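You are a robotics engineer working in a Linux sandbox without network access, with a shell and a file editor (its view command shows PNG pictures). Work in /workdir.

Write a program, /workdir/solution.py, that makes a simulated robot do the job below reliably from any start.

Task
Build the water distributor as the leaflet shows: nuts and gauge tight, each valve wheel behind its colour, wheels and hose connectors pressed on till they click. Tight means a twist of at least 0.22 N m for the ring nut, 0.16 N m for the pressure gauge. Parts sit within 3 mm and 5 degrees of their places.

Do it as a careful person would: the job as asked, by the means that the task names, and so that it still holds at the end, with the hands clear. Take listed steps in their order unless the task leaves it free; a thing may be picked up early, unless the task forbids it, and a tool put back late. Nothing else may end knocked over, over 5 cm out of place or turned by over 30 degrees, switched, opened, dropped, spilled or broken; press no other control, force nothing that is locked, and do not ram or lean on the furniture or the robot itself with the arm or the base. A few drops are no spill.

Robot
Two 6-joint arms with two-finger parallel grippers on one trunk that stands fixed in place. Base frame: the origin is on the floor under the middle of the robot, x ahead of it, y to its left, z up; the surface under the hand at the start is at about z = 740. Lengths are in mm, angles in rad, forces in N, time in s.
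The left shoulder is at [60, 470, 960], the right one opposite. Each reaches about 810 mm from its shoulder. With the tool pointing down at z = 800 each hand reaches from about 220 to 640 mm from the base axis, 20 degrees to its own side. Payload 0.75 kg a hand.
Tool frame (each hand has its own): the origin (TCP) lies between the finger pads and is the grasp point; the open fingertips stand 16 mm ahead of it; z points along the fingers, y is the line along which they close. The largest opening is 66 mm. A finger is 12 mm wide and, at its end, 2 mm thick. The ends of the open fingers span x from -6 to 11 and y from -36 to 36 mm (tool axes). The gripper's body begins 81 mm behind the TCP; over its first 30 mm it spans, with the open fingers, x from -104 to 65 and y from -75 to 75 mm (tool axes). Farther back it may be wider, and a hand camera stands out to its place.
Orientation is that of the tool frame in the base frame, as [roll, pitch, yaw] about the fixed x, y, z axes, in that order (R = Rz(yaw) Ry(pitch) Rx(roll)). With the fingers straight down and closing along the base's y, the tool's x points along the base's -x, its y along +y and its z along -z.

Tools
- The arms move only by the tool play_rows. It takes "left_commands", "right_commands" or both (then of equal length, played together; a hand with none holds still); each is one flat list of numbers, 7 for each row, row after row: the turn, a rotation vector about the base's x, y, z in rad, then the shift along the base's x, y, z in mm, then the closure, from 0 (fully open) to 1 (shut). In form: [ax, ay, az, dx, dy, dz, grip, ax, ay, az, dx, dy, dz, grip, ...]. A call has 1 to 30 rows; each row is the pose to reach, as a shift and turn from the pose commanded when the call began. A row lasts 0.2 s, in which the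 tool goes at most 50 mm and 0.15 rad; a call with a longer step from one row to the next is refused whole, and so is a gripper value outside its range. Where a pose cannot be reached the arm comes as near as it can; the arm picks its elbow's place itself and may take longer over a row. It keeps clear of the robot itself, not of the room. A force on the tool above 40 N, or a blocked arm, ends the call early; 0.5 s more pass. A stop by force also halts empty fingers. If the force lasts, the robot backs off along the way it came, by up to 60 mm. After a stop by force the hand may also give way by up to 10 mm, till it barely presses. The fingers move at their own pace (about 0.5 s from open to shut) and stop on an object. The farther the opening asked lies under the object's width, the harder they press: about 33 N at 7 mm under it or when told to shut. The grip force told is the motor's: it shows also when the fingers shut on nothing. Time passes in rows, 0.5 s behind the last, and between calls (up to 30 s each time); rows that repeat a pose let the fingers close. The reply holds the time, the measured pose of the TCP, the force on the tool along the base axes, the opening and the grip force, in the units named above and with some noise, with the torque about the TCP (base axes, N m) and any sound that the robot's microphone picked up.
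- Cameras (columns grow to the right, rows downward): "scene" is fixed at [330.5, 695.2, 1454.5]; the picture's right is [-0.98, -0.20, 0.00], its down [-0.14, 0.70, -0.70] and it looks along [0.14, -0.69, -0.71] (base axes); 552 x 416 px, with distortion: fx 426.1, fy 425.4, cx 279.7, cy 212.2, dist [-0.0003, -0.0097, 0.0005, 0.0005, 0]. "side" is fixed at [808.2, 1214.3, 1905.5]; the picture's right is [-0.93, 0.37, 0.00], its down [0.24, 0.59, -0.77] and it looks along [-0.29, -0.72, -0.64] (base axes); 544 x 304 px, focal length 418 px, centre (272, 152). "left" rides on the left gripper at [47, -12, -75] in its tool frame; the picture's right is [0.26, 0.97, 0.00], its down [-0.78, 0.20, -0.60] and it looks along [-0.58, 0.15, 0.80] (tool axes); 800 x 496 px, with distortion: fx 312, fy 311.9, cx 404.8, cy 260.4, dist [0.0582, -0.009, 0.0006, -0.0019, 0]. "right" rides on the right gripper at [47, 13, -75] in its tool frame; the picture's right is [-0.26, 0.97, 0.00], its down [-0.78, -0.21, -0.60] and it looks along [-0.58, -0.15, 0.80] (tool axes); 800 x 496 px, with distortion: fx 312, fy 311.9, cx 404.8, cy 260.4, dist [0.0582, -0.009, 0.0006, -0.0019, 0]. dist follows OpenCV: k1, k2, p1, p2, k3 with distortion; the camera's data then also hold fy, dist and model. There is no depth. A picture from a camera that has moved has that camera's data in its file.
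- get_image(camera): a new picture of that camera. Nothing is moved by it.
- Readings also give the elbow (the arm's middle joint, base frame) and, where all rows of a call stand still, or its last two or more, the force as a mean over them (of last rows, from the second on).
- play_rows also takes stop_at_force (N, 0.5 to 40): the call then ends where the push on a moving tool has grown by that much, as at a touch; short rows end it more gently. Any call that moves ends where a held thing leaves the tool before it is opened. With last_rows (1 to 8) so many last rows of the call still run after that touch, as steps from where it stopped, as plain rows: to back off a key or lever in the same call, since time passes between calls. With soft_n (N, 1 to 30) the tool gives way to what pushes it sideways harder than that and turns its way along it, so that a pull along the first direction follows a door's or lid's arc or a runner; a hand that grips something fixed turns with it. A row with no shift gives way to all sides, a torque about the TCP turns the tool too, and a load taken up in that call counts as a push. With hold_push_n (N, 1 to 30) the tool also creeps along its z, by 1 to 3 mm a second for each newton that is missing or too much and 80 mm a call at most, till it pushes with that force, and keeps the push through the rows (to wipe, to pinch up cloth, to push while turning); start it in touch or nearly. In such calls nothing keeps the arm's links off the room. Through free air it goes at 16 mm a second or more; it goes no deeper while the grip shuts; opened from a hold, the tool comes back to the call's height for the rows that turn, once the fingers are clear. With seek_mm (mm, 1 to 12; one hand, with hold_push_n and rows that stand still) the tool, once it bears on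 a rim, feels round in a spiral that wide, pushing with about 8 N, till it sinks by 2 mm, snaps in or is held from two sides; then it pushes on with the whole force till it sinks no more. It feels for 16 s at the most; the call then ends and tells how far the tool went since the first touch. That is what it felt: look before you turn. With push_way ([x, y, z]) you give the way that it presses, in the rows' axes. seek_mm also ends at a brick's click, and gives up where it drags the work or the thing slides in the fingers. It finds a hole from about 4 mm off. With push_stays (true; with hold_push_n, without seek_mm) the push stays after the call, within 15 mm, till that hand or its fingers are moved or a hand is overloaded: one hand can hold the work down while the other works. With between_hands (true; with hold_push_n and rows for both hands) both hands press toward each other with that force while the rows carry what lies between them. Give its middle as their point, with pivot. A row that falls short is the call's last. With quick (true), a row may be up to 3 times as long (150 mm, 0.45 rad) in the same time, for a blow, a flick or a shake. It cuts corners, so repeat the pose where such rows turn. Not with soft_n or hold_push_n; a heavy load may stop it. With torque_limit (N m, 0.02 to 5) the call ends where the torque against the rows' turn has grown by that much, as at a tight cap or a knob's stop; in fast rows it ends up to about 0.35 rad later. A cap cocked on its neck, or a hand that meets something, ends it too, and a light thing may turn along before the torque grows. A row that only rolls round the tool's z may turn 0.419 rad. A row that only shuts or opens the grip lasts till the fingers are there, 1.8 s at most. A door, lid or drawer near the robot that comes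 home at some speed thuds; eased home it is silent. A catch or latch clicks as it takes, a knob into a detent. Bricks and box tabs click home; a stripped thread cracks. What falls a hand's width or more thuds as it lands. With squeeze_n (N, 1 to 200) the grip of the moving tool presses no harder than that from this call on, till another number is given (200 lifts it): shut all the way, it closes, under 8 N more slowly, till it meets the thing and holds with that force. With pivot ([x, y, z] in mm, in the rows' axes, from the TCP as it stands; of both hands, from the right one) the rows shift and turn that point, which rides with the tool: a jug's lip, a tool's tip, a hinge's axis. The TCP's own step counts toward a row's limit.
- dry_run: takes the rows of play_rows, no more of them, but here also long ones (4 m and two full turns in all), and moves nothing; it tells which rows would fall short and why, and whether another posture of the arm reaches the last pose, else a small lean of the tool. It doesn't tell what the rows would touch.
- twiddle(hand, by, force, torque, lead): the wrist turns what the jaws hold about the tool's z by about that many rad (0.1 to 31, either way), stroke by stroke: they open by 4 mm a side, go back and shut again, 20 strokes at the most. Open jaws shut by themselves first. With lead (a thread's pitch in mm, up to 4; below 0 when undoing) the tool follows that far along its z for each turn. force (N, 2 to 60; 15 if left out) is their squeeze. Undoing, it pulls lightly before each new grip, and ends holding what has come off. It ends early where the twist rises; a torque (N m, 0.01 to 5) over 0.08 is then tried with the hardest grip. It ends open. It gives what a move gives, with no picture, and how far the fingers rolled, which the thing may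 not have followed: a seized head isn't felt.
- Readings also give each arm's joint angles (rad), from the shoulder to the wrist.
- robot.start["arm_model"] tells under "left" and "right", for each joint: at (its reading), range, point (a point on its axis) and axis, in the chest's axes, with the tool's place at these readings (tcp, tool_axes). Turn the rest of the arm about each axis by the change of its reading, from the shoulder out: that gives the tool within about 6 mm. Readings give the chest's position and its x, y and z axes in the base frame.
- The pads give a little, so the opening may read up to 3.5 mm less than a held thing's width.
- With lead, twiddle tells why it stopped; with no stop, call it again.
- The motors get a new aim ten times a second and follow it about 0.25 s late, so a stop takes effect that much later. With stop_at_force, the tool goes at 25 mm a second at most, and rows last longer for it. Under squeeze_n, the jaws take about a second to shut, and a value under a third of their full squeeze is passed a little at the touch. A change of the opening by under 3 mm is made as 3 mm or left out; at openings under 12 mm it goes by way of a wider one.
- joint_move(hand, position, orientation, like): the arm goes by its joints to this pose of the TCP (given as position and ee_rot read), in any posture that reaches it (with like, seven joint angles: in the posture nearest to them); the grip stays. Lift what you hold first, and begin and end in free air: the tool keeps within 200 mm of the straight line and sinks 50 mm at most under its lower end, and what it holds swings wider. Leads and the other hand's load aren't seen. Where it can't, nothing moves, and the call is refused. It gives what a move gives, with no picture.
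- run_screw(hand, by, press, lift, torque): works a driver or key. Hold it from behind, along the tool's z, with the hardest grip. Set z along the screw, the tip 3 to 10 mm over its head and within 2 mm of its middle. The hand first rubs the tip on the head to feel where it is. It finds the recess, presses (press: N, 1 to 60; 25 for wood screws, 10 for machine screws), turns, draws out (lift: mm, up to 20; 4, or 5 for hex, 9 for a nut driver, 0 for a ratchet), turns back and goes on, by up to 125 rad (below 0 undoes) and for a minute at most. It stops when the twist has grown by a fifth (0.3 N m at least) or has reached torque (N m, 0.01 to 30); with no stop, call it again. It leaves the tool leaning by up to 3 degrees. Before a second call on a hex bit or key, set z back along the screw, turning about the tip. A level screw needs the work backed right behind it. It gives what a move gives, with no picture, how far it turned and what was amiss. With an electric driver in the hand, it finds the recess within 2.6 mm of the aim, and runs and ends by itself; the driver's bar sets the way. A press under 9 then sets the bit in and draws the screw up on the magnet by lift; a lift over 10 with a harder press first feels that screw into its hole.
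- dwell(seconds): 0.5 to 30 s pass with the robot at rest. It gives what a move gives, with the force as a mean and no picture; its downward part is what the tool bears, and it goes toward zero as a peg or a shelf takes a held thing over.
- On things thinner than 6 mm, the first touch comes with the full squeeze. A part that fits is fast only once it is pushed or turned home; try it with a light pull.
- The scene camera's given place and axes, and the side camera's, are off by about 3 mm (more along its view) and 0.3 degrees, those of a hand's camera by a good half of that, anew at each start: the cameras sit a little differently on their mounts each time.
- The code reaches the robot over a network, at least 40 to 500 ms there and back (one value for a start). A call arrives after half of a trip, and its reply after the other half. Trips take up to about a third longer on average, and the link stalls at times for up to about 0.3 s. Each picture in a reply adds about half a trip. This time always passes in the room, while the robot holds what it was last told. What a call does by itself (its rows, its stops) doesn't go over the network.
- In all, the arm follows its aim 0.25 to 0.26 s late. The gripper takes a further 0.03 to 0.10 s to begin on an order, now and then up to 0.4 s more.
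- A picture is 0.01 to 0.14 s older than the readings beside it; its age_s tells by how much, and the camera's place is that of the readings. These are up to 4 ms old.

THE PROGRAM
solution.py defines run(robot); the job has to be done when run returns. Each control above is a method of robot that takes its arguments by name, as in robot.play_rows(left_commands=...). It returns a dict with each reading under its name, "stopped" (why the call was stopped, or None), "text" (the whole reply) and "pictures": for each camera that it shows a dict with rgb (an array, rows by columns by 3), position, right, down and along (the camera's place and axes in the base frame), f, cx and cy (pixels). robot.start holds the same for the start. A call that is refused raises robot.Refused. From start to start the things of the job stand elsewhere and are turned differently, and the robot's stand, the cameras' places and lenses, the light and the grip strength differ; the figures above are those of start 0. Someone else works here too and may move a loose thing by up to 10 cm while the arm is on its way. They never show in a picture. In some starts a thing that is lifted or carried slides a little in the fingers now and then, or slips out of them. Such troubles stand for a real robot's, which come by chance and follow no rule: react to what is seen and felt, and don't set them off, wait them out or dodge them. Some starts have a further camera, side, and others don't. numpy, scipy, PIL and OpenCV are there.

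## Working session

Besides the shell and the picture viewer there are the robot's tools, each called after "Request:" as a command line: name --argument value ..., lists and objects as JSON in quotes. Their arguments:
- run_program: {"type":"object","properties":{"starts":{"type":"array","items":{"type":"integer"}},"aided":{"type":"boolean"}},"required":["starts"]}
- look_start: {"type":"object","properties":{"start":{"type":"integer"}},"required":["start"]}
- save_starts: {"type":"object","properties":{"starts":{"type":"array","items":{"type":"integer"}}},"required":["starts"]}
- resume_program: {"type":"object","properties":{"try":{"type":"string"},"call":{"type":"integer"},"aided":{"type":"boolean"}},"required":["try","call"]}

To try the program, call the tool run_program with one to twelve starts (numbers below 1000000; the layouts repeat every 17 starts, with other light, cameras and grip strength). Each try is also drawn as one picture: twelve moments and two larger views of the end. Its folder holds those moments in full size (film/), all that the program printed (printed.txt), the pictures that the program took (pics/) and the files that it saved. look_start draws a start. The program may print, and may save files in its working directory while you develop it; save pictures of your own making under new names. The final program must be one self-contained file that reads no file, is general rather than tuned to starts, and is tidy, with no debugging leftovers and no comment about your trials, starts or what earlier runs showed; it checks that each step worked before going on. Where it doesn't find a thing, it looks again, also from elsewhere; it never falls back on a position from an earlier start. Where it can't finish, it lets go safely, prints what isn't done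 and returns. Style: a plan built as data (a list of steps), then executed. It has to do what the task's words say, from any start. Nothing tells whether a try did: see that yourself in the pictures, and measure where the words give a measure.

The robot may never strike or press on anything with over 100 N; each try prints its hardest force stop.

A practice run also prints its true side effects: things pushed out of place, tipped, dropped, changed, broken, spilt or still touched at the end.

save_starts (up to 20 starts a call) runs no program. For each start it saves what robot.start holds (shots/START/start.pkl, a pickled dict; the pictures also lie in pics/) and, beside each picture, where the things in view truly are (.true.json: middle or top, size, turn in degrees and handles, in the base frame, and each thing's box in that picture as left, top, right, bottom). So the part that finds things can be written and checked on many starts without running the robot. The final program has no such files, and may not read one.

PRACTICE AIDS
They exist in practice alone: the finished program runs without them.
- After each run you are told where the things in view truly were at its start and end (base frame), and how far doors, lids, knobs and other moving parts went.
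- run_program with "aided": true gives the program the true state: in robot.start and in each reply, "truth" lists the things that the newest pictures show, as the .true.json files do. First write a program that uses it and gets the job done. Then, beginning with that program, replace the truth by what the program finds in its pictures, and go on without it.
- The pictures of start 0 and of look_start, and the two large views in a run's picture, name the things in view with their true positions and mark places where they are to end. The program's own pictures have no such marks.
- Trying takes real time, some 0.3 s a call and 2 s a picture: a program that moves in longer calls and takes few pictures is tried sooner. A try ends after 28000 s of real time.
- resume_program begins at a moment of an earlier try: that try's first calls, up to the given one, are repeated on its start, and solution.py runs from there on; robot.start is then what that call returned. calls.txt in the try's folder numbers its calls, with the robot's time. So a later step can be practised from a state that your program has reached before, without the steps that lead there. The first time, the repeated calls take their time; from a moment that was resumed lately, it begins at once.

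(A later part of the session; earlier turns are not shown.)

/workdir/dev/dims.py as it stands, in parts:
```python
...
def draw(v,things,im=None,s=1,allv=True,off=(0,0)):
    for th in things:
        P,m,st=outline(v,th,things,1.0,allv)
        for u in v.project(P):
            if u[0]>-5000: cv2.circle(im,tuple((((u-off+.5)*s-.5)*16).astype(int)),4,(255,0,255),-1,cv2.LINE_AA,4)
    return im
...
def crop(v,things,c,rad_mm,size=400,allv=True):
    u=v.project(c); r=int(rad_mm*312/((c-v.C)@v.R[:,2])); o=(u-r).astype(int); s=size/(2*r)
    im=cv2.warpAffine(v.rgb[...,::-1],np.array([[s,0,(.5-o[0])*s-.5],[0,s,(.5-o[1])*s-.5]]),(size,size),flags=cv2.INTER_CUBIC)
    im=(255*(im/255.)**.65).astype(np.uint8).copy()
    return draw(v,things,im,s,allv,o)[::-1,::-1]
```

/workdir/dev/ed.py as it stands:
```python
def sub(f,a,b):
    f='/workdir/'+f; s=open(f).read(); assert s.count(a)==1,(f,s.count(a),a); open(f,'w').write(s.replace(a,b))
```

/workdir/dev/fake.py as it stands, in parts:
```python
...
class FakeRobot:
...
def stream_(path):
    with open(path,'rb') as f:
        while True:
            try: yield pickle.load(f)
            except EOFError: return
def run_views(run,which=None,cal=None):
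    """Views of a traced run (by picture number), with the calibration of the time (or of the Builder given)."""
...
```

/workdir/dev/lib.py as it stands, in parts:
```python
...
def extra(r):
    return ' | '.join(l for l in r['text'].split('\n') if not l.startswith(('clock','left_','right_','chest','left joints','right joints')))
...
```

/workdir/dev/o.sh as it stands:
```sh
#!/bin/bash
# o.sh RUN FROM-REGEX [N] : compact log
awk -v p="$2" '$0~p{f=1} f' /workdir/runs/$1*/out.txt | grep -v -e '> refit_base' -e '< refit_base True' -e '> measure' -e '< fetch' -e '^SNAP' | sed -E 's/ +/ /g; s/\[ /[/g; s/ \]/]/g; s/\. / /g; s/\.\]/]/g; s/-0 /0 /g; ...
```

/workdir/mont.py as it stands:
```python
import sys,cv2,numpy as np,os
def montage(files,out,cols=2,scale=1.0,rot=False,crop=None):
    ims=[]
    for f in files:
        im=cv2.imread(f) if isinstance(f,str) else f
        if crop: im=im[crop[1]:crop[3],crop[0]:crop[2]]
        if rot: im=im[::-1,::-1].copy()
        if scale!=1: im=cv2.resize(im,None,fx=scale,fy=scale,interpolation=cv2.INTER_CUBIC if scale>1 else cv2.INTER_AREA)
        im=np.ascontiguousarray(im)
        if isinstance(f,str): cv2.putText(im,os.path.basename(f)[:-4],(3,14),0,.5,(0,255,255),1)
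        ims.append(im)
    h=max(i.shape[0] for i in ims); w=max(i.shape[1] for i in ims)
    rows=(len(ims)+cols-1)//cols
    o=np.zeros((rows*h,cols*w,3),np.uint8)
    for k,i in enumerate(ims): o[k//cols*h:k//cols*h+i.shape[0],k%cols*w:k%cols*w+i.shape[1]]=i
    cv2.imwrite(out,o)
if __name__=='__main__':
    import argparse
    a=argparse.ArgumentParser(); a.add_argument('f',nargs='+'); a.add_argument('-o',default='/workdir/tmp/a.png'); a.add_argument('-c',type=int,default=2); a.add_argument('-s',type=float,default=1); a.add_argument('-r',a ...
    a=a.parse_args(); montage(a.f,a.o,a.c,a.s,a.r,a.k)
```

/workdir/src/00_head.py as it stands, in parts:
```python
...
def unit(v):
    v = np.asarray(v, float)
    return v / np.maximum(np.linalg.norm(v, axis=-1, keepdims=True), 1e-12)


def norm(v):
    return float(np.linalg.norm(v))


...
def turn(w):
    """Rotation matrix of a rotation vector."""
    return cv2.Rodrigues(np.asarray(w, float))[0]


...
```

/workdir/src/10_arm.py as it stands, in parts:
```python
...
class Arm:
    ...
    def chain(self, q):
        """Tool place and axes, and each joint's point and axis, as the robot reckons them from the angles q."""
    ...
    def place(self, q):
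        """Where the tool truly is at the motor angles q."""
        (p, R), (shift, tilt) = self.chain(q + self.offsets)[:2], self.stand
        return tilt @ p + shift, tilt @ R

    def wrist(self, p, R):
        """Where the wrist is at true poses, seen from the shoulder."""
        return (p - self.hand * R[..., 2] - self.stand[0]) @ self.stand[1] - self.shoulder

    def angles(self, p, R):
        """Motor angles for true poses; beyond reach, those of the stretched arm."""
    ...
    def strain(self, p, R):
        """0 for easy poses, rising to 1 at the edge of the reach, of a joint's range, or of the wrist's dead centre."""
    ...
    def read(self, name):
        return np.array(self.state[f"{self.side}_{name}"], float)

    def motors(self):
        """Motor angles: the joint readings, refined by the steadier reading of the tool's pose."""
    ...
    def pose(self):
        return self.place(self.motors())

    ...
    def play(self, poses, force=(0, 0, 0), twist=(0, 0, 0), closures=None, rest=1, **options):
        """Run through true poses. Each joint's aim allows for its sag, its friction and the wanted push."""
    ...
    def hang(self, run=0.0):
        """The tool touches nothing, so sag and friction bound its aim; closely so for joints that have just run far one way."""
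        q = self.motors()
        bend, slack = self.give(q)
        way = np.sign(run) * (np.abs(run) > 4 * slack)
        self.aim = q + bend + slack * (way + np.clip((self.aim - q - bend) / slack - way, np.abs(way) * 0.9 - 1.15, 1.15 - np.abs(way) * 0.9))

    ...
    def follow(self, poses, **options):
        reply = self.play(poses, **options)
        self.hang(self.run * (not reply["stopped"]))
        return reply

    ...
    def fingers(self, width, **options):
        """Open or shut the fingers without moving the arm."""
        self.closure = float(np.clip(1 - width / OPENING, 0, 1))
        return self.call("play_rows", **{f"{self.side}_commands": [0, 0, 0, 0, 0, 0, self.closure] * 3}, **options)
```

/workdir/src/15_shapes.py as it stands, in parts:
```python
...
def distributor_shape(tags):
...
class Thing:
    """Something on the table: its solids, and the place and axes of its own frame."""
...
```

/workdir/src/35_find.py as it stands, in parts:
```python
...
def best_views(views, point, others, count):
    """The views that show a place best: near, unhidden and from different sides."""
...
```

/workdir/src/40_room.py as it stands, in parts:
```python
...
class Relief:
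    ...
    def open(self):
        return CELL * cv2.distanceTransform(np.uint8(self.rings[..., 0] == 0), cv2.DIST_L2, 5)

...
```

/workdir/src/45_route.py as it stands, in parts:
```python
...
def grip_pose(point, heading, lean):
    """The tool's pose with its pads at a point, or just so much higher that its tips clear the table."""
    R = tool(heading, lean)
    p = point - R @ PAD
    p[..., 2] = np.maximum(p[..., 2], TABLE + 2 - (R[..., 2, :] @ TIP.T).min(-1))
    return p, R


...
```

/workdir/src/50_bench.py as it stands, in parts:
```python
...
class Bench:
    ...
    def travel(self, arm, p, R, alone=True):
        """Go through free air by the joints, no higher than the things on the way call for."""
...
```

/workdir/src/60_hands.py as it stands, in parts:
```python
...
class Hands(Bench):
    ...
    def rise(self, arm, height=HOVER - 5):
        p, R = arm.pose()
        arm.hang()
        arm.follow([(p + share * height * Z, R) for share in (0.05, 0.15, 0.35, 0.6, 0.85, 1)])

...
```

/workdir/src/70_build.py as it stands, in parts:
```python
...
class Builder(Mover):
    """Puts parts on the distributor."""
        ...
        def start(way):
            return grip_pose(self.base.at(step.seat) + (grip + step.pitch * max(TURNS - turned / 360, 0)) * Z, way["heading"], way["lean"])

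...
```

```bash
cd /workdir; grep -n 'stock' runs/041_start4/out.txt | cut -c1-260; sed -n '876,886p' runs/041_start4/out.txt | cut -c1-200; grep -n 'stock' runs/041_start1/out.txt | tail -1 | cut -c400-1200; python - <<'E'
import sys; sys.path.insert(0,'/workdir/dev')
from dims import *
arms,V=run_views('041_start1',set(range(65,95)))
g=np.array([333-4,384+4,755.])
print([t for t in V[-1].e['truth'] if 'gauge' in t['name']],[t for t in V[3].e['truth'] if 'gauge' in t['name']])
ims=[crop(v,[],g,45,390) for v in best_views(V,g,[],4)]
arms,V=run_views('041_start4',{89}); v=V[0]
T=[Thing(k,p,R,distributor_shape([RED,BLUE,YELLOW,WHITE]) if k=='distributor' else None) for k,p,R in v.e['things'] if k!='leaflet']
a=draw(v,T,(255*(v.rgb[...,::-1]/255.)**.7).astype(np.uint8).copy(),1,False)[::-1,::-1].copy()
arms,V=run_views('041_start0',{66}); v=V[0]
T=[Thing(k,p,R,distributor_shape([RED,BLUE,YELLOW,WHITE]) if k=='distributor' else None) for k,p,R in v.e['things'] if k!='leaflet']
b=draw(v,T,(255*(v.rgb[...,::-1]/255.)**.7).astype(np.uint8).copy(),1,False)[::-1,::-1].copy()
top=np.hstack(ims); top=np.pad(top,((0,0),(0,1600-top.shape[1]),(0,0)))
cv2.imwrite('tmp/a.png',np.vstack([top,np.hstack([a,b])]))
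E
```

```text
68:> take_stock (View View View View)
71:  stock 17 distributor[604.5  85.1 740. ] t0 leaflet[704.8  69.4 737.1] t60 rack[424.9 234.2 740.6] t0 red wheel[675.3 455.8 740. ] t0 yellow wheel[586.5 354.6 740. ] t0 insert[736.  318.6 740.1] t0 insert[638.8 339.7 740.1] t0 insert[372.7  -5.2 739.9] t0 
183: > take_stock (View View View View)
186:  stock 17 distributor[604.5  85.  740. ] t0 leaflet[704.8  69.4 737.1] t60 rack[424.  234.1 741. ] t0 red wheel[675.4 455.8 740. ] t0 insert[736.2 318.7 740. ] t0 yellow wheel[587.  354.9 739.9] t0 connector[ 634.  -217.8  740. ] t0 insert[372.4  -5.1 740
873: > take_stock (View View View View)
878:  stock 11 distributor[ 190. -660.  740.] t0 leaflet[704.8  69.4 737.1] t60 rack[409.1 231.1 740.2] t0 insert[ 123.2 -623.4  779. ] t0 insert[ 189.2 -625.8  779. ] t0 insert[ 255.2 -628.1  779. ] t0 insert[ 321.1 -630.4  779. ] t0 nut[ 123.2 -623.4  784. ]
  > refit_base (View View View View)
  < refit_base True
  stock 11 distributor[ 190. -660.  740.] t0 leaflet[704.8  69.4 737.1] t60 rack[409.1 231.1 740.2] t0 insert[ 123.2 -623.4  779. ] t0 insert[ 189.2 -625.8  779. ] t0 insert[ 255.2 -628.1  779. ] t0 i
> put_on ring nut 3
SNAP ring nut 3 1234.5 cpu 59
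 > fetch nut [680]
  > pick nut[ 489.6 -137.7  740. ] t0 <R [ 490. -138.  751.] h180 l-12 s-12 sw0 r-1 c0.2/0.2>
   . 1251 R30 [ 480.5 -137.3  807.6] h174.8 l-11.8 F [-6. -5.  1.] T [ 0.    0.06 -0.07] w66.0 
   . 1253 R4 [ 488.6 -138.3  801.4] h179.8 l-11.9 F [-6. -5.  1.] T [ 0.07 -0.03 -0.1 ] w66.0 
   . pic 115 right 
     fit nut d [-0.62 -1.06 -0.  ] [ 0. -0.  0.] e0.91
 connector[ 589.5 -246.5  740.1] t0 connector[ 525.  -231.8  739.8] t0 blue wheel[443.7 245.2 740. ] t0 white wheel[503.4 324.5 740. ] t0 connector[ 485.7 -313.4  757. ] t94 white wheel[668.6 598.3 757.2] t90 connector[ 393.2 -297.5  739.9] t0
[{'name': 'pressure gauge', 'centre': [333.0, 384.0, 755.0], 'size': [42.0, 42.0, 30.0], 'yaw': -150.0, 'tilt': 180, 'foot_top_z': [740.0, 770.0]}] [{'name': 'pressure gauge', 'centre': [333.0, 384.0, 755.0], 'size': [42.0, 42.0, 30.0], 'yaw': -150.0, 'tilt': 180, 'foot_top_z': [740.0, 770.0]}]
```

View /workdir/tmp/a.png

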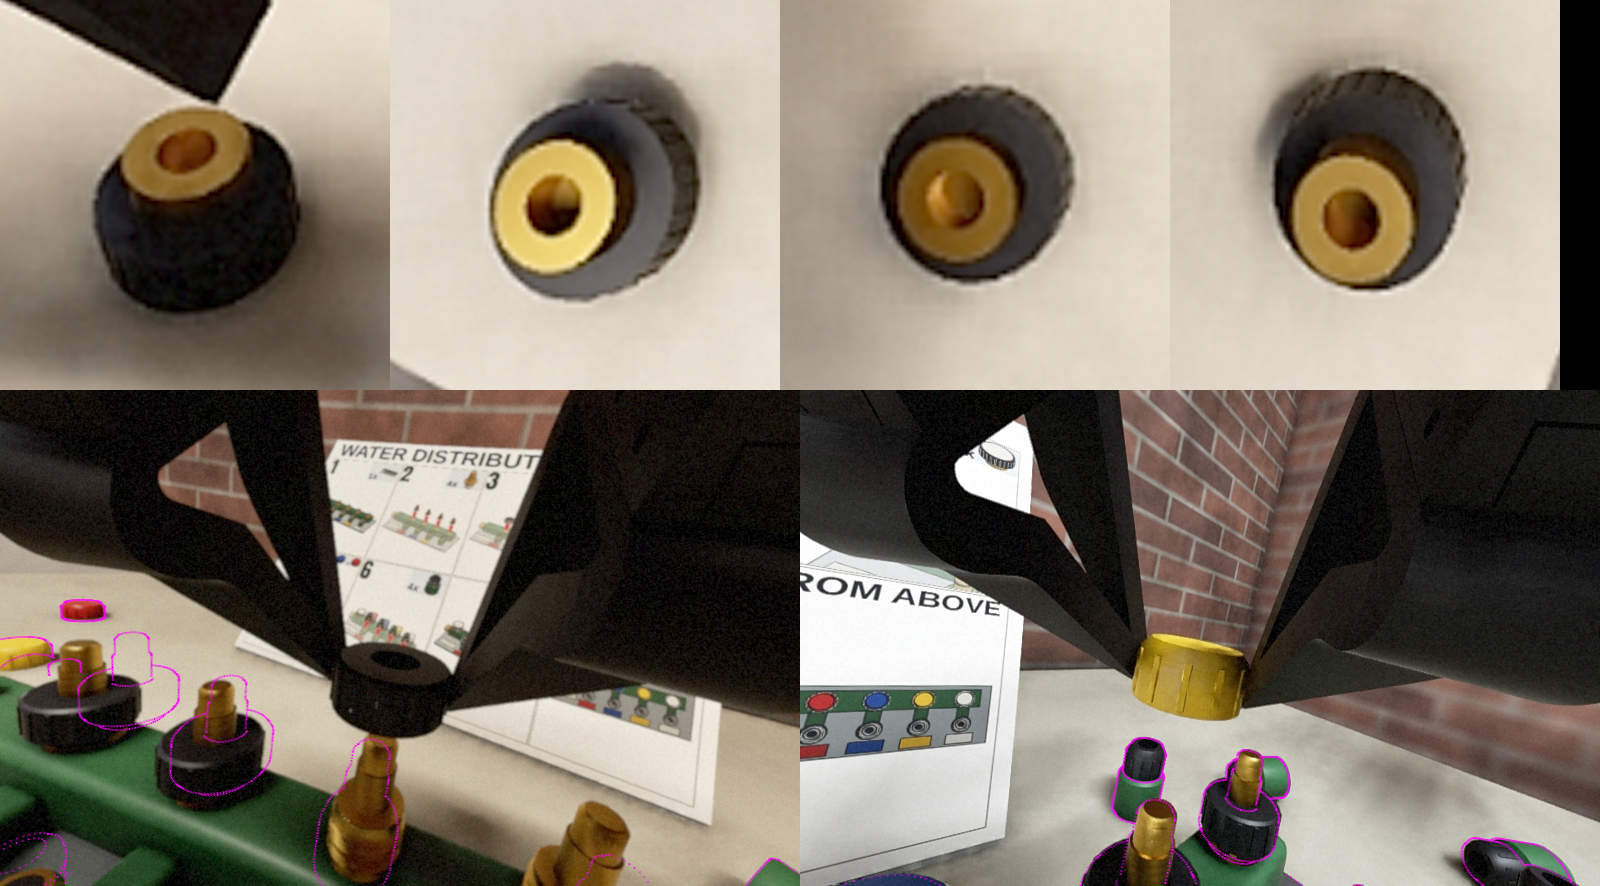

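```bash
cd /workdir; dev/o.sh 041_start4 'put_on ring nut 2' 135 | sed -n '14,135p'; python - <<'E'
import sys; sys.path.insert(0,'/workdir/dev')
from fake import *
E=list(stream_('runs/041_start4/views.pkl'))
for i in range(80,92):
    print(i,[(t['centre'],t['yaw']) for t in E[i]['truth'] or [] if 'distrib' in t['name']])
E
```

```text
 pinch [2.88 0 7.82] slant 21.2 tilt 1.2 TRUE [547.0, 98.0, 836.0] tilt 0 (off [-1 -5.1 -1.1])
 fit distributor d [-0.48 0.35 -0] [0 0 -0.16] e0.97
 < carry <L [548 100 795] h25 l20 s20 sw125 r-1 c2.9/2.9>
 > engage L ring nut 2 25.00
  912 L7 seat[0 0.6 31.2] h24.9 l21.4 F [2 -1 1] T-0.05 w35.0 
  914 L7 seat[0 -0.5 32.9] h24.8 l21.1 F [1 0 2] T-0.04 w35.0 
  916 L7 seat[-0.6 -0.5 20.5] h24.7 l21.0 F [-2 2 1] T-0.03 w35.0 
  918 L3 seat[-0.9 0.4 16.3] h25.2 l21.1 F [-3 3 7] T-0.02 w35.0 
  919 L3 seat[0.2 -0.3 16.1] h25.1 l21.4 F [-4 2 9] T-0.02 w35.0 
  921 L7 seat[0.2 0 16.1] h24.9 l21.6 F [-6 4 9] T-0.05 w35.0 
  923 L7 seat[-0.2 0.4 16.1] h25.0 l21.5 F [-5 3 6] T-0.01 w35.0 
  925 L7 seat[-2.3 -0.7 7.7] h24.9 l21.4 F [-5 4 1] T-0.07 w34.5 
 < engage [544.8 99.6 784]
  927 L2 seat[-2.2 -0.8 7.5] h24.9 l21.2 F [2 -4 5] T0.12 w34.5 
 > stroke L ring nut 2 125.00
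  932 L22 seat[-0.5 1.6 7.2] h-100.0 l21.3 F [-10 4 4] T0.1 w34.5 
 < stroke True
  933 L2 seat[-0.4 1.6 7.2] h-100.0 l21.3 F [9 -5 1] T-0.13 w34.5 
  934 L3 seat[-0.1 1.3 6.5] h-99.8 l21.3 F [8 -4 -1] T-0.04 w48.5 
  939 L21 seat[-1 1.5 15.2] h25.0 l19.9 F [-8 8 2] T-0.03 w48.5 
  940 L2 seat[0.9 -0.3 17.9] h25.3 l20.0 F [-8 8 0] T-0.03 w48.5 
  942 L3 seat[0.6 0.5 18.1] h25.4 l20.0 F [-8 7 4] T0.05 w34.2 
 > stroke L ring nut 2 125.00
  947 L22 seat[-1 -1.7 17.4] h-99.7 l19.7 F [-12 6 4] T0.09 w34.2 
 < stroke True
  948 L2 seat[-1.1 -1.7 17.6] h-99.8 l19.6 F [4 -2 -2] T-0.14 w34.2 
  950 L3 seat[-1.2 -2.7 17.9] h-99.7 l19.8 F [3 -2 -1] T-0.05 w48.2 
  955 L21 seat[0.2 -0.1 14] h24.9 l20.0 F [-4 4 1] T-0.01 w48.2 
  956 L3 seat[0.1 0.2 13.9] h24.9 l20.0 F [-7 7 2] T-0.06 w34.5 
 > stroke L ring nut 2 125.00
  961 L22 seat[-1.1 -1.2 13] h-99.9 l19.7 F [-13 7 7] T0.1 w34.2 
 < stroke True
  963 L2 seat[-1.2 -1.2 13.1] h-99.8 l19.6 F [-2 1 -0] T-0.08 w34.2 
  964 L3 seat[0 -2.8 13.6] h-99.6 l20.0 F [2 -2 0] T-0.05 w48.2 
  969 L21 seat[-0.2 1.2 13.2] h25.0 l19.8 F [-8 8 1] T-0.1 w48.2 
  971 L3 seat[0.2 0.3 13.5] h24.9 l20.0 F [2 -1 1] T-0.08 w34.8 
 > stroke L ring nut 2 125.00
  976 L22 seat[-1.2 -1.4 12.7] h-100.2 l19.7 F [-12 7 2] T0.13 w34.8 
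 < stroke True
  977 L2 seat[-1.4 -1.3 12.9] h-100.3 l19.6 F [-13 7 -5] T-0.07 w34.8 
  979 L3 seat[-1.4 -2.1 14.3] h-100.2 l19.7 F [-7 4 -0] T-0.03 w48.8 
  984 L21 seat[0.9 1.3 9.1] h25.4 l20.0 F [-8 8 1] T-0.08 w48.8 
  985 L2 seat[0.3 -0.9 14] h25.4 l20.0 F [8 -8 -2] T0.07 w48.8 
  986 L3 seat[0 0.4 15.7] h25.5 l19.9 F [-5 6 -2] T0.1 w35.0 
 > stroke L ring nut 2 125.00
  992 L22 seat[-1 -1.3 15.1] h-99.9 l19.9 F [-12 6 4] T0.11 w35.0 
 < stroke True
  993 L2 seat[-1.2 -1.4 15.3] h-100.0 l20.0 F [4 -4 -0] T0.07 w35.0 
  994 L3 seat[-1.4 -2.1 15.5] h-100.1 l20.2 F [-2 0 1] T0.08 w49.0 
  999 L21 seat[1.8 0.3 11.3] h25.0 l19.9 F [-8 8 1] T-0.07 w49.0 
  1000 L2 seat[1.3 0.7 13.2] h25.0 l20.1 F [10 -9 -2] T-0.02 w49.0 
  1002 L3 seat[1 0.8 13] h25.0 l20.1 F [12 -10 0] T0.01 w34.5 
 > stroke L ring nut 2 125.00
  1008 L22 seat[-1.2 -2.4 12.4] h-99.7 l20.3 F [-10 7 6] T0.15 w34.5 
 < stroke True
  1009 L2 seat[-1.2 -2.4 12.4] h-99.5 l20.3 F [2 -1 3] T-0.12 w34.5 
  1010 L3 seat[-1.2 -2.7 12.3] h-99.4 l20.3 F [1 0 -0] T-0.02 w48.5 
  1015 L21 seat[-1.7 1.8 9] h24.8 l19.8 F [-8 8 1] T-0.04 w48.5 
  1016 L2 seat[0.6 -0.2 14.4] h25.1 l20.0 F [-5 4 1] T0.04 w48.5 
  1018 L3 seat[1.1 0.8 13.9] h25.1 l20.0 F [-5 4 2] T0.04 w34.2 
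 > stroke L ring nut 2 125.00
  1023 L22 seat[-1 -2 13.5] h-100.2 l19.8 F [-13 7 4] T0.15 w34.2 
 < stroke True
  1024 L2 seat[-1.2 -2 13.5] h-100.6 l19.5 F [-15 9 -5] T0.06 w34.2 
  1026 L3 seat[1.8 -4.6 22.5] h-100.3 l19.9 F [-7 4 -0] T-0.02 w48.2 
  1030 L21 seat[7.7 4.8 4.4] h25.5 l20.6 F [-5 7 4] T-0.17 w47.8 
  1032 L2 seat[-9 -4.1 3.5] h24.8 l18.9 F [-8 7 1] T0.03 w47.8 
  1033 L2 seat[-1 -2.9 10.2] h24.8 l20.2 F [10 -8 -2] T-0.04 w47.8 
  1034 L2 seat[-2.4 -0.5 11.3] h25.2 l19.9 F [5 -5 -1] T0.05 w47.8 
  1035 L2 seat[-0.1 0.6 13.2] h25.2 l19.9 F [-5 5 -1] T0.11 w47.8 
  1036 L3 seat[0.4 2.9 13.1] h25.1 l20.0 F [5 -4 4] T0 w34.0 
 > stroke L ring nut 2 125.00
  1042 L22 seat[-7.1 -7.3 12.2] h-101.0 l20.0 F [-18 9 9] T0.17 w34.0 
 < stroke True
  1043 L2 seat[-7.3 -7.4 12.3] h-101.1 l20.0 F [4 -1 3] T0.15 w34.0 
  1044 L3 seat[-6.5 -7.7 12.2] h-101.1 l20.1 F [6 -4 0] T0.02 w48.0 
  1049 L22 seat[-0.4 0.6 7.1] h24.5 l20.1 F [-8 8 2] T-0.07 w48.0 
  1050 L2 seat[-0.2 0.1 11.9] h25.2 l19.9 F [-9 8 1] T0.02 w48.0 
  1052 L3 seat[-0.1 1.8 11.8] h25.3 l19.8 F [2 -1 6] T0.09 w34.0 
 > stroke L ring nut 2 33.70
  1054 L7 seat[0.2 -1.6 11.7] h-8.7 l19.7 F [8 -8 -1] T0.03 w34.0 
 < stroke True
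  1055 L2 seat[0.2 -1.5 11.5] h-8.7 l19.7 F [2 -1 0] T-0.02 w34.0 
  1057 L3 seat[0.8 -3.2 11.7] h-8.7 l19.8 F [3 -2 -1] T0.04 w48.0 
  1059 L8 seat[1.7 1.8 11.6] h24.7 l20.0 F [-9 8 1] T-0.07 w48.0 
  1060 L2 seat[1.2 -0.6 12.2] h25.3 l20.1 F [6 -5 -0] T-0.03 w48.0 
  1062 L3 seat[0.6 2.2 11.8] h25.6 l20.0 F [4 -3 -0] T-0.01 w34.2 
 > tighten L ring nut 2 125.00
  1063 L3 seat[0.7 1.8 11.8] h21.8 l20.2 F [11 -10 -3] T0.08 w34.2 
  1065 L3 seat[0.9 1.3 11.7] h18.1 l19.8 F [9 -8 -2] T0.09 w34.2 
  1066 L3 seat[0.9 0.9 11.8] h14.0 l20.2 F [11 -11 -3] T0.11 w34.2 
  1067 L3 seat[1 0.4 11.7] h9.8 l20.1 F [11 -10 -2] T0.13 w34.2 
  1069 L3 seat[1.2 0 12] h6.1 l20.0 F [10 -10 -3] T0.08 w34.2 
  1070 L3 seat[1.3 -0.5 12] h1.7 l20.4 F [11 -10 -3] T0.1 w34.2 
  1071 L3 seat[1.1 -1.3 11.8] h-2.0 l20.1 F [8 -8 -2] T0.09 w34.2 
  1073 L3 seat[1 -1.7 11.9] h-6.0 l20.4 F [10 -9 -4] T0.13 w34.2 
  1074 L3 seat[1.1 -2.3 11.9] h-9.7 l20.1 F [8 -8 -2] T0.22 w34.2 
  1075 L3 seat[1.3 -2.9 12] h-14.1 l20.6 F [12 -11 -4] T0.33 w34.0 
  1077 L3 seat[0.9 -2.9 11.7] h-16.1 l20.2 F [11 -12 -3] T0.27 w34.0 
  1078 L3 seat[0.9 -3.2 11.7] h-18.0 l20.3 F [10 -10 -3] T0.37 w34.0 
  1080 L3 seat[0.6 -3.4 11.7] h-20.0 l20.3 F [11 -12 -3] T0.35 w34.0 
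  1081 L3 seat[0.8 -3.4 11.8] h-21.9 l20.2 F [11 -10 -3] T0.43 w34.0 
  1082 L3 seat[0.9 -3.6 11.7] h-23.9 l20.3 F [10 -10 -4] T0.32 w34.0 
  1084 L3 seat[0.8 -3.8 11.6] h-25.6 l20.2 F [11 -10 -4] T0.34 w33.8 
  1085 L3 seat[0.6 -3.9 11.4] h-28.0 l20.4 F [11 -11 -4] T0.41 w33.8 
  1086 L3 seat[0.3 -3.9 11.3] h-29.8 l20.3 F [7 -7 -3] T0.42 w34.0 
  1088 L3 seat[-0.1 -3.9 11.4] h-31.8 l20.1 F [5 -7 -3] T0.44 w34.0 
  1089 L3 seat[-0.3 -4 11.3] h-33.4 l20.1 F [10 -8 -3] T0.44 w34.0 
  1090 L3 seat[-0.3 -4.3 11.4] h-35.8 l20.4 F [4 -5 -4] T0.33 w34.0 
  1092 L3 seat[-0.5 -4.4 11.3] h-37.3 l20.4 F [-2 -2 -5] T0.54 w34.0 
  1093 L3 seat[-0.5 -4.7 11.3] h-39.4 l20.4 F [-2 -1 -6] T0.59 w34.0 
 < tighten True
  1094 L2 seat[-0.5 -4.8 11.3] h-39.5 l20.4 F [-1 0 -5] T-0.15 w34.0 
  1096 L3 seat[-0.5 -4.8 11.3] h-39.2 l20.4 F [-2 2 -1] T-0.09 w48.0 
  1098 L7 seat[-0.9 -5.2 57.1] h-39.2 l20.4 F [0 0 -2] T0.01 w48.0 
 > inspect L ring nut 2 nut[544.8 99.6 791.7] t0
  1099 L3 seat[-0.5 -5.5 58.8] h-39.2 l20.4 F [0 0 -3] T0.04 w66.0 
  pic 87 left 
 fit distributor d [-4.67 2.77 -0] [0 0 -0.06] e0.46
 < refit_base False
 < inspect 3.00
 seated TRUE [539.0, 94.0, 792.0] tilt 0 (off [-8.1 -6.3 -2.5])
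80 [([510.0, 97.0, 767.0], -95.0)]
81 [([510.0, 97.0, 767.0], -95.0)]
82 [([510.0, 97.0, 767.0], -95.0)]
83 [([510.0, 97.0, 767.0], -95.0)]
84 [([510.0, 97.0, 767.0], -95.0)]
85 [([510.0, 97.0, 767.0], -95.0)]
86 [([510.0, 97.0, 767.0], -95.0)]
87 [([505.0, 91.0, 767.0], -85.0)]
88 [([505.0, 91.0, 767.0], -85.0)]
89 [([505.0, 91.0, 767.0], -85.0)]
90 [([505.0, 91.0, 767.0], -85.0)]
91 [([505.0, 91.0, 767.0], -85.0)]
```

```bash
cd /workdir
cp solution.py dev/stub_full.py
cat > solution.py <<'E'
import sys; sys.path.insert(0,'/workdir/dev')
from tracing import *
def run(robot):
    B=Builder(robot); L=[]; tag=['']; rng=np.random.default_rng(int(abs(robot.start['left_position'][0])*10))
    old=Arm.call
    def call(a,name,**k):
        r=old(a,name,**k); L.append(dict(side=a.side,tag=tag[0],rows=k.get(a.side+'_commands'),aim=a.aim.copy(),q=a.motors(),F=a.read('ft_force'),T=a.read('ft_torque'),goal=tag[1:] and a.angles(*tag[1]),text=extra(r))); return r
    Arm.call=call
    pickle.dump(robot.start,open('start.pkl','wb'))
    for a in B.arms:
        side=np.sign(a.shoulder[1]); n=0
        while n<30:
            pt=np.array([rng.uniform(280,560),side*rng.uniform(-100,400),850]); h=rng.uniform(0,360); l=rng.uniform(-40,52)
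            p,R=grip_pose(pt,h,l); p2,R2=grip_pose(pt,h-80,l)
            s=max(a.strain(p,R),a.strain(p+50*Z,R),*[a.strain(*grip_pose(pt,h-x,l)) for x in range(10,81,10)])
            if s>.9 or (s<.2 and rng.random()<.7): continue
            n+=1
            try:
                tag[:]='travel',(p+50*Z,R); B.travel(a,p+50*Z,R)
                tag[0]='fingers'; a.fingers(49 if a.width>55 else 66)
                tag[:]='down',(p,R); height=a.pose()[0][2]-p[2]; a.follow([(p+k*height*Z,R) for k in (1,.9,.7,.45,.25,.12,.05,.02,0)])
                for i in range(3): tag[0]='settle%d'%i; a.follow([(p,R)])
                tag[:]='turn',(p2,R2); a.play([grip_pose(pt,h-x,l) for x in np.r_[2,np.arange(6.5,78,6.5),80]])
                tag[:]='unload',a.pose(); a.play([a.pose()])
                tag[0]='open'; a.fingers(35); a.hang()
                tag[:]='back',(p,R); a.follow([grip_pose(pt,h-x,l) for x in [*np.arange(77,4,-7),3,1,0]])
                tag[0]='settle'; a.follow([(p,R)])
                tag[:]='rise',(p+45*Z,R); B.rise(a)
            except Trouble as e: L.append(dict(tag='trouble',side=a.side))
    pickle.dump(L,open('log.pkl','wb'))
E
```

```text
(no output)
```

Request:
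run_program --starts '[4,0,8,1]' --aided true

```text
start 4: the program ran to its end; ended at 1635 s after 737 calls; force stops 0; side effects: none; picture: runs/042_start4/film.png
truly, at the start (base frame, mm): water distributor middle [601.0, 82.0, 767.0], turned -90.0 degrees; valve insert middle [637.0, 334.0, 761.0], turned 87.0 degrees; valve insert middle [398.0, 372.0, 761.0], turned 34.0 degrees; valve insert middle [369.0, -9.0, 761.0], turned -22.0 degrees; valve insert middle [734.0, 313.0, 761.0], turned 6.0 degrees; ring nut middle [420.0, 93.0, 747.0], turned -21.0 degrees; ring nut middle [489.0, 46.0, 747.0], turned -61.0 degrees; ring nut middle [486.0, -142.0, 747.0], turned -66.0 degrees; ring nut middle [394.0, -127.0, 747.0], turned -81.0 degrees; pressure gauge middle [440.0, 440.0, 755.0], turned -98.0 degrees; red valve wheel middle [675.0, 450.0, 749.0], turned -76.0 degrees; blue valve wheel middle [491.0, 365.0, 749.0], turned -79.0 degrees; yellow valve wheel middle [586.0, 350.0, 749.0], turned -94.0 degrees; white valve wheel middle [502.0, 460.0, 749.0], turned 61.0 degrees; hose connector middle [476.0, -61.0, 762.0], turned -90.0 degrees; hose connector middle [431.0, -226.0, 762.0], turned -113.0 degrees
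truly, at the end (base frame, mm): water distributor middle [601.0, 82.0, 767.0], turned -90.0 degrees; valve insert middle [637.0, 334.0, 761.0], turned 87.0 degrees; valve insert middle [398.0, 372.0, 761.0], turned 34.0 degrees; valve insert middle [369.0, -9.0, 761.0], turned -22.0 degrees; valve insert middle [734.0, 313.0, 761.0], turned 6.0 degrees; ring nut middle [420.0, 93.0, 747.0], turned -21.0 degrees; ring nut middle [489.0, 46.0, 747.0], turned -61.0 degrees; ring nut middle [486.0, -142.0, 747.0], turned -66.0 degrees; ring nut middle [394.0, -127.0, 747.0], turned -81.0 degrees; pressure gauge middle [440.0, 440.0, 755.0], turned -98.0 degrees; red valve wheel middle [675.0, 450.0, 749.0], turned -76.0 degrees; blue valve wheel middle [491.0, 365.0, 749.0], turned -79.0 degrees; yellow valve wheel middle [586.0, 350.0, 749.0], turned -94.0 degrees; white valve wheel middle [502.0, 460.0, 749.0], turned 61.0 degrees; hose connector middle [476.0, -61.0, 762.0], turned -90.0 degrees; hose connector middle [431.0, -226.0, 762.0], turned -113.0 degrees

start 0: the program ran to its end; ended at 1495 s after 733 calls; force stops 0; side effects: none; picture: runs/042_start0/film.png
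truly, at the start (base frame, mm): water distributor middle [451.0, -60.0, 767.0], turned -86.0 degrees; valve insert middle [288.0, 175.0, 761.0], turned 114.0 degrees; valve insert middle [309.0, 373.0, 761.0], turned 42.0 degrees; valve insert middle [269.0, -16.0, 761.0], turned -71.0 degrees; valve insert middle [261.0, 66.0, 750.0], turned 99.0 degrees; ring nut middle [289.0, -73.0, 747.0], turned -86.0 degrees; ring nut middle [300.0, -139.0, 747.0], turned -100.0 degrees; ring nut middle [330.0, -222.0, 747.0], turned -74.0 degrees; ring nut middle [314.0, -288.0, 747.0], turned -89.0 degrees; pressure gauge middle [344.0, 281.0, 755.0], turned -106.0 degrees; red valve wheel middle [513.0, 277.0, 749.0], turned -178.0 degrees; blue valve wheel middle [403.0, 194.0, 749.0], turned -94.0 degrees; yellow valve wheel middle [524.0, 188.0, 749.0], turned -70.0 degrees; white valve wheel middle [458.0, 164.0, 749.0], turned -83.0 degrees; hose connector middle [377.0, -307.0, 762.0], turned -96.0 degrees; hose connector middle [383.0, -371.0, 756.0], turned 41.0 degrees
truly, at the end (base frame, mm): water distributor middle [451.0, -60.0, 767.0], turned -86.0 degrees; valve insert middle [288.0, 175.0, 761.0], turned 114.0 degrees; valve insert middle [309.0, 373.0, 761.0], turned 42.0 degrees; valve insert middle [269.0, -16.0, 761.0], turned -71.0 degrees; valve insert middle [261.0, 66.0, 750.0], turned 99.0 degrees; ring nut middle [289.0, -73.0, 747.0], turned -86.0 degrees; ring nut middle [300.0, -139.0, 747.0], turned -100.0 degrees; ring nut middle [330.0, -222.0, 747.0], turned -74.0 degrees; ring nut middle [314.0, -288.0, 747.0], turned -89.0 degrees; pressure gauge middle [344.0, 281.0, 755.0], turned -106.0 degrees; red valve wheel middle [513.0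, 277.0, 749.0], turned -178.0 degrees; blue valve wheel middle [403.0, 194.0, 749.0], turned -94.0 degrees; yellow valve wheel middle [524.0, 188.0, 749.0], turned -70.0 degrees; white valve wheel middle [458.0, 164.0, 749.0], turned -83.0 degrees; hose connector middle [377.0, -307.0, 762.0], turned -96.0 degrees; hose connector middle [383.0, -371.0, 756.0], turned 41.0 degrees

start 8: the program ran to its end; ended at 1654 s after 738 calls; force stops 0; side effects: none; picture: runs/042_start8/film.png
truly, at the start (base frame, mm): water distributor middle [572.0, -31.0, 767.0], turned -93.0 degrees; valve insert middle [664.0, 287.0, 761.0], turned 101.0 degrees; valve insert middle [312.0, 59.0, 761.0], turned -176.0 degrees; valve insert middle [329.0, 308.0, 761.0], turned -107.0 degrees; valve insert middle [314.0, 202.0, 761.0], turned 143.0 degrees; ring nut middle [331.0, -23.0, 747.0], turned -105.0 degrees; ring nut middle [464.0, -88.0, 747.0], turned -85.0 degrees; ring nut middle [408.0, -34.0, 747.0], turned -103.0 degrees; ring nut middle [334.0, -119.0, 747.0], turned -90.0 degrees; pressure gauge middle [402.0, 312.0, 755.0], turned 61.0 degrees; red valve wheel middle [530.0, 359.0, 749.0], turned -96.0 degrees; blue valve wheel middle [475.0, 270.0, 749.0], turned -116.0 degrees; yellow valve wheel middle [622.0, 188.0, 749.0], turned -67.0 degrees; white valve wheel middle [578.0, 254.0, 749.0], turned -102.0 degrees; hose connector middle [442.0, -151.0, 756.0], turned -128.0 degrees; hose connector middle [422.0, -311.0, 762.0], turned -78.0 degrees
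truly, at the end (base frame, mm): water distributor middle [572.0, -31.0, 767.0], turned -93.0 degrees; valve insert middle [664.0, 287.0, 761.0], turned 101.0 degrees; valve insert middle [312.0, 59.0, 761.0], turned -176.0 degrees; valve insert middle [329.0, 308.0, 761.0], turned -107.0 degrees; valve insert middle [314.0, 202.0, 761.0], turned 143.0 degrees; ring nut middle [331.0, -23.0, 747.0], turned -105.0 degrees; ring nut middle [464.0, -88.0, 747.0], turned -85.0 degrees; ring nut middle [408.0, -34.0, 747.0], turned -103.0 degrees; ring nut middle [334.0, -119.0, 747.0], turned -90.0 degrees; pressure gauge middle [402.0, 312.0, 755.0], turned 61.0 degrees; red valve wheel middle [530.0, 359.0, 749.0], turned -96.0 degrees; blue valve wheel middle [475.0, 270.0, 749.0], turned -116.0 degrees; yellow valve wheel middle [622.0, 188.0, 749.0], turned -67.0 degrees; white valve wheel middle [578.0, 254.0, 749.0], turned -102.0 degrees; hose connector middle [442.0, -151.0, 756.0], turned -128.0 degrees; hose connector middle [422.0, -311.0, 762.0], turned -78.0 degrees

start 1: the program ran to its end; ended at 1726 s after 732 calls; force stops 0; side effects: none; picture: runs/042_start1/film.png
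truly, at the start (base frame, mm): water distributor middle [553.0, -1.0, 767.0], turned -91.0 degrees; valve insert middle [389.0, 292.0, 761.0], turned -126.0 degrees; valve insert middle [648.0, 304.0, 761.0], turned -132.0 degrees; valve insert middle [309.0, 113.0, 761.0], turned -175.0 degrees; valve insert middle [318.0, -149.0, 761.0], turned 5.0 degrees; ring nut middle [376.0, -32.0, 747.0], turned 12.0 degrees; ring nut middle [442.0, -8.0, 747.0], turned -70.0 degrees; ring nut middle [433.0, -88.0, 747.0], turned -90.0 degrees; ring nut middle [432.0, -156.0, 747.0], turned -78.0 degrees; pressure gauge middle [404.0, 354.0, 755.0], turned -95.0 degrees; red valve wheel middle [588.0, 270.0, 749.0], turned -61.0 degrees; blue valve wheel middle [447.0, 242.0, 749.0], turned -102.0 degrees; yellow valve wheel middle [525.0, 236.0, 749.0], turned 123.0 degrees; white valve wheel middle [507.0, 321.0, 749.0], turned -68.0 degrees; hose connector middle [590.0, -250.0, 762.0], turned -72.0 degrees; hose connector middle [393.0, -299.0, 762.0], turned -76.0 degrees
truly, at the end (base frame, mm): water distributor middle [553.0, -1.0, 767.0], turned -91.0 degrees; valve insert middle [389.0, 292.0, 761.0], turned -126.0 degrees; valve insert middle [648.0, 304.0, 761.0], turned -132.0 degrees; valve insert middle [309.0, 113.0, 761.0], turned -175.0 degrees; valve insert middle [318.0, -149.0, 761.0], turned 5.0 degrees; ring nut middle [376.0, -32.0, 747.0], turned 12.0 degrees; ring nut middle [442.0, -8.0, 747.0], turned -70.0 degrees; ring nut middle [433.0, -88.0, 747.0], turned -90.0 degrees; ring nut middle [432.0, -156.0, 747.0], turned -78.0 degrees; pressure gauge middle [404.0, 354.0, 755.0], turned -95.0 degrees; red valve wheel middle [588.0,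 270.0, 749.0], turned -61.0 degrees; blue valve wheel middle [447.0, 242.0, 749.0], turned -102.0 degrees; yellow valve wheel middle [525.0, 236.0, 749.0], turned 123.0 degrees; white valve wheel middle [507.0, 321.0, 749.0], turned -68.0 degrees; hose connector middle [590.0, -250.0, 762.0], turned -72.0 degrees; hose connector middle [393.0, -299.0, 762.0], turned -76.0 degrees
```

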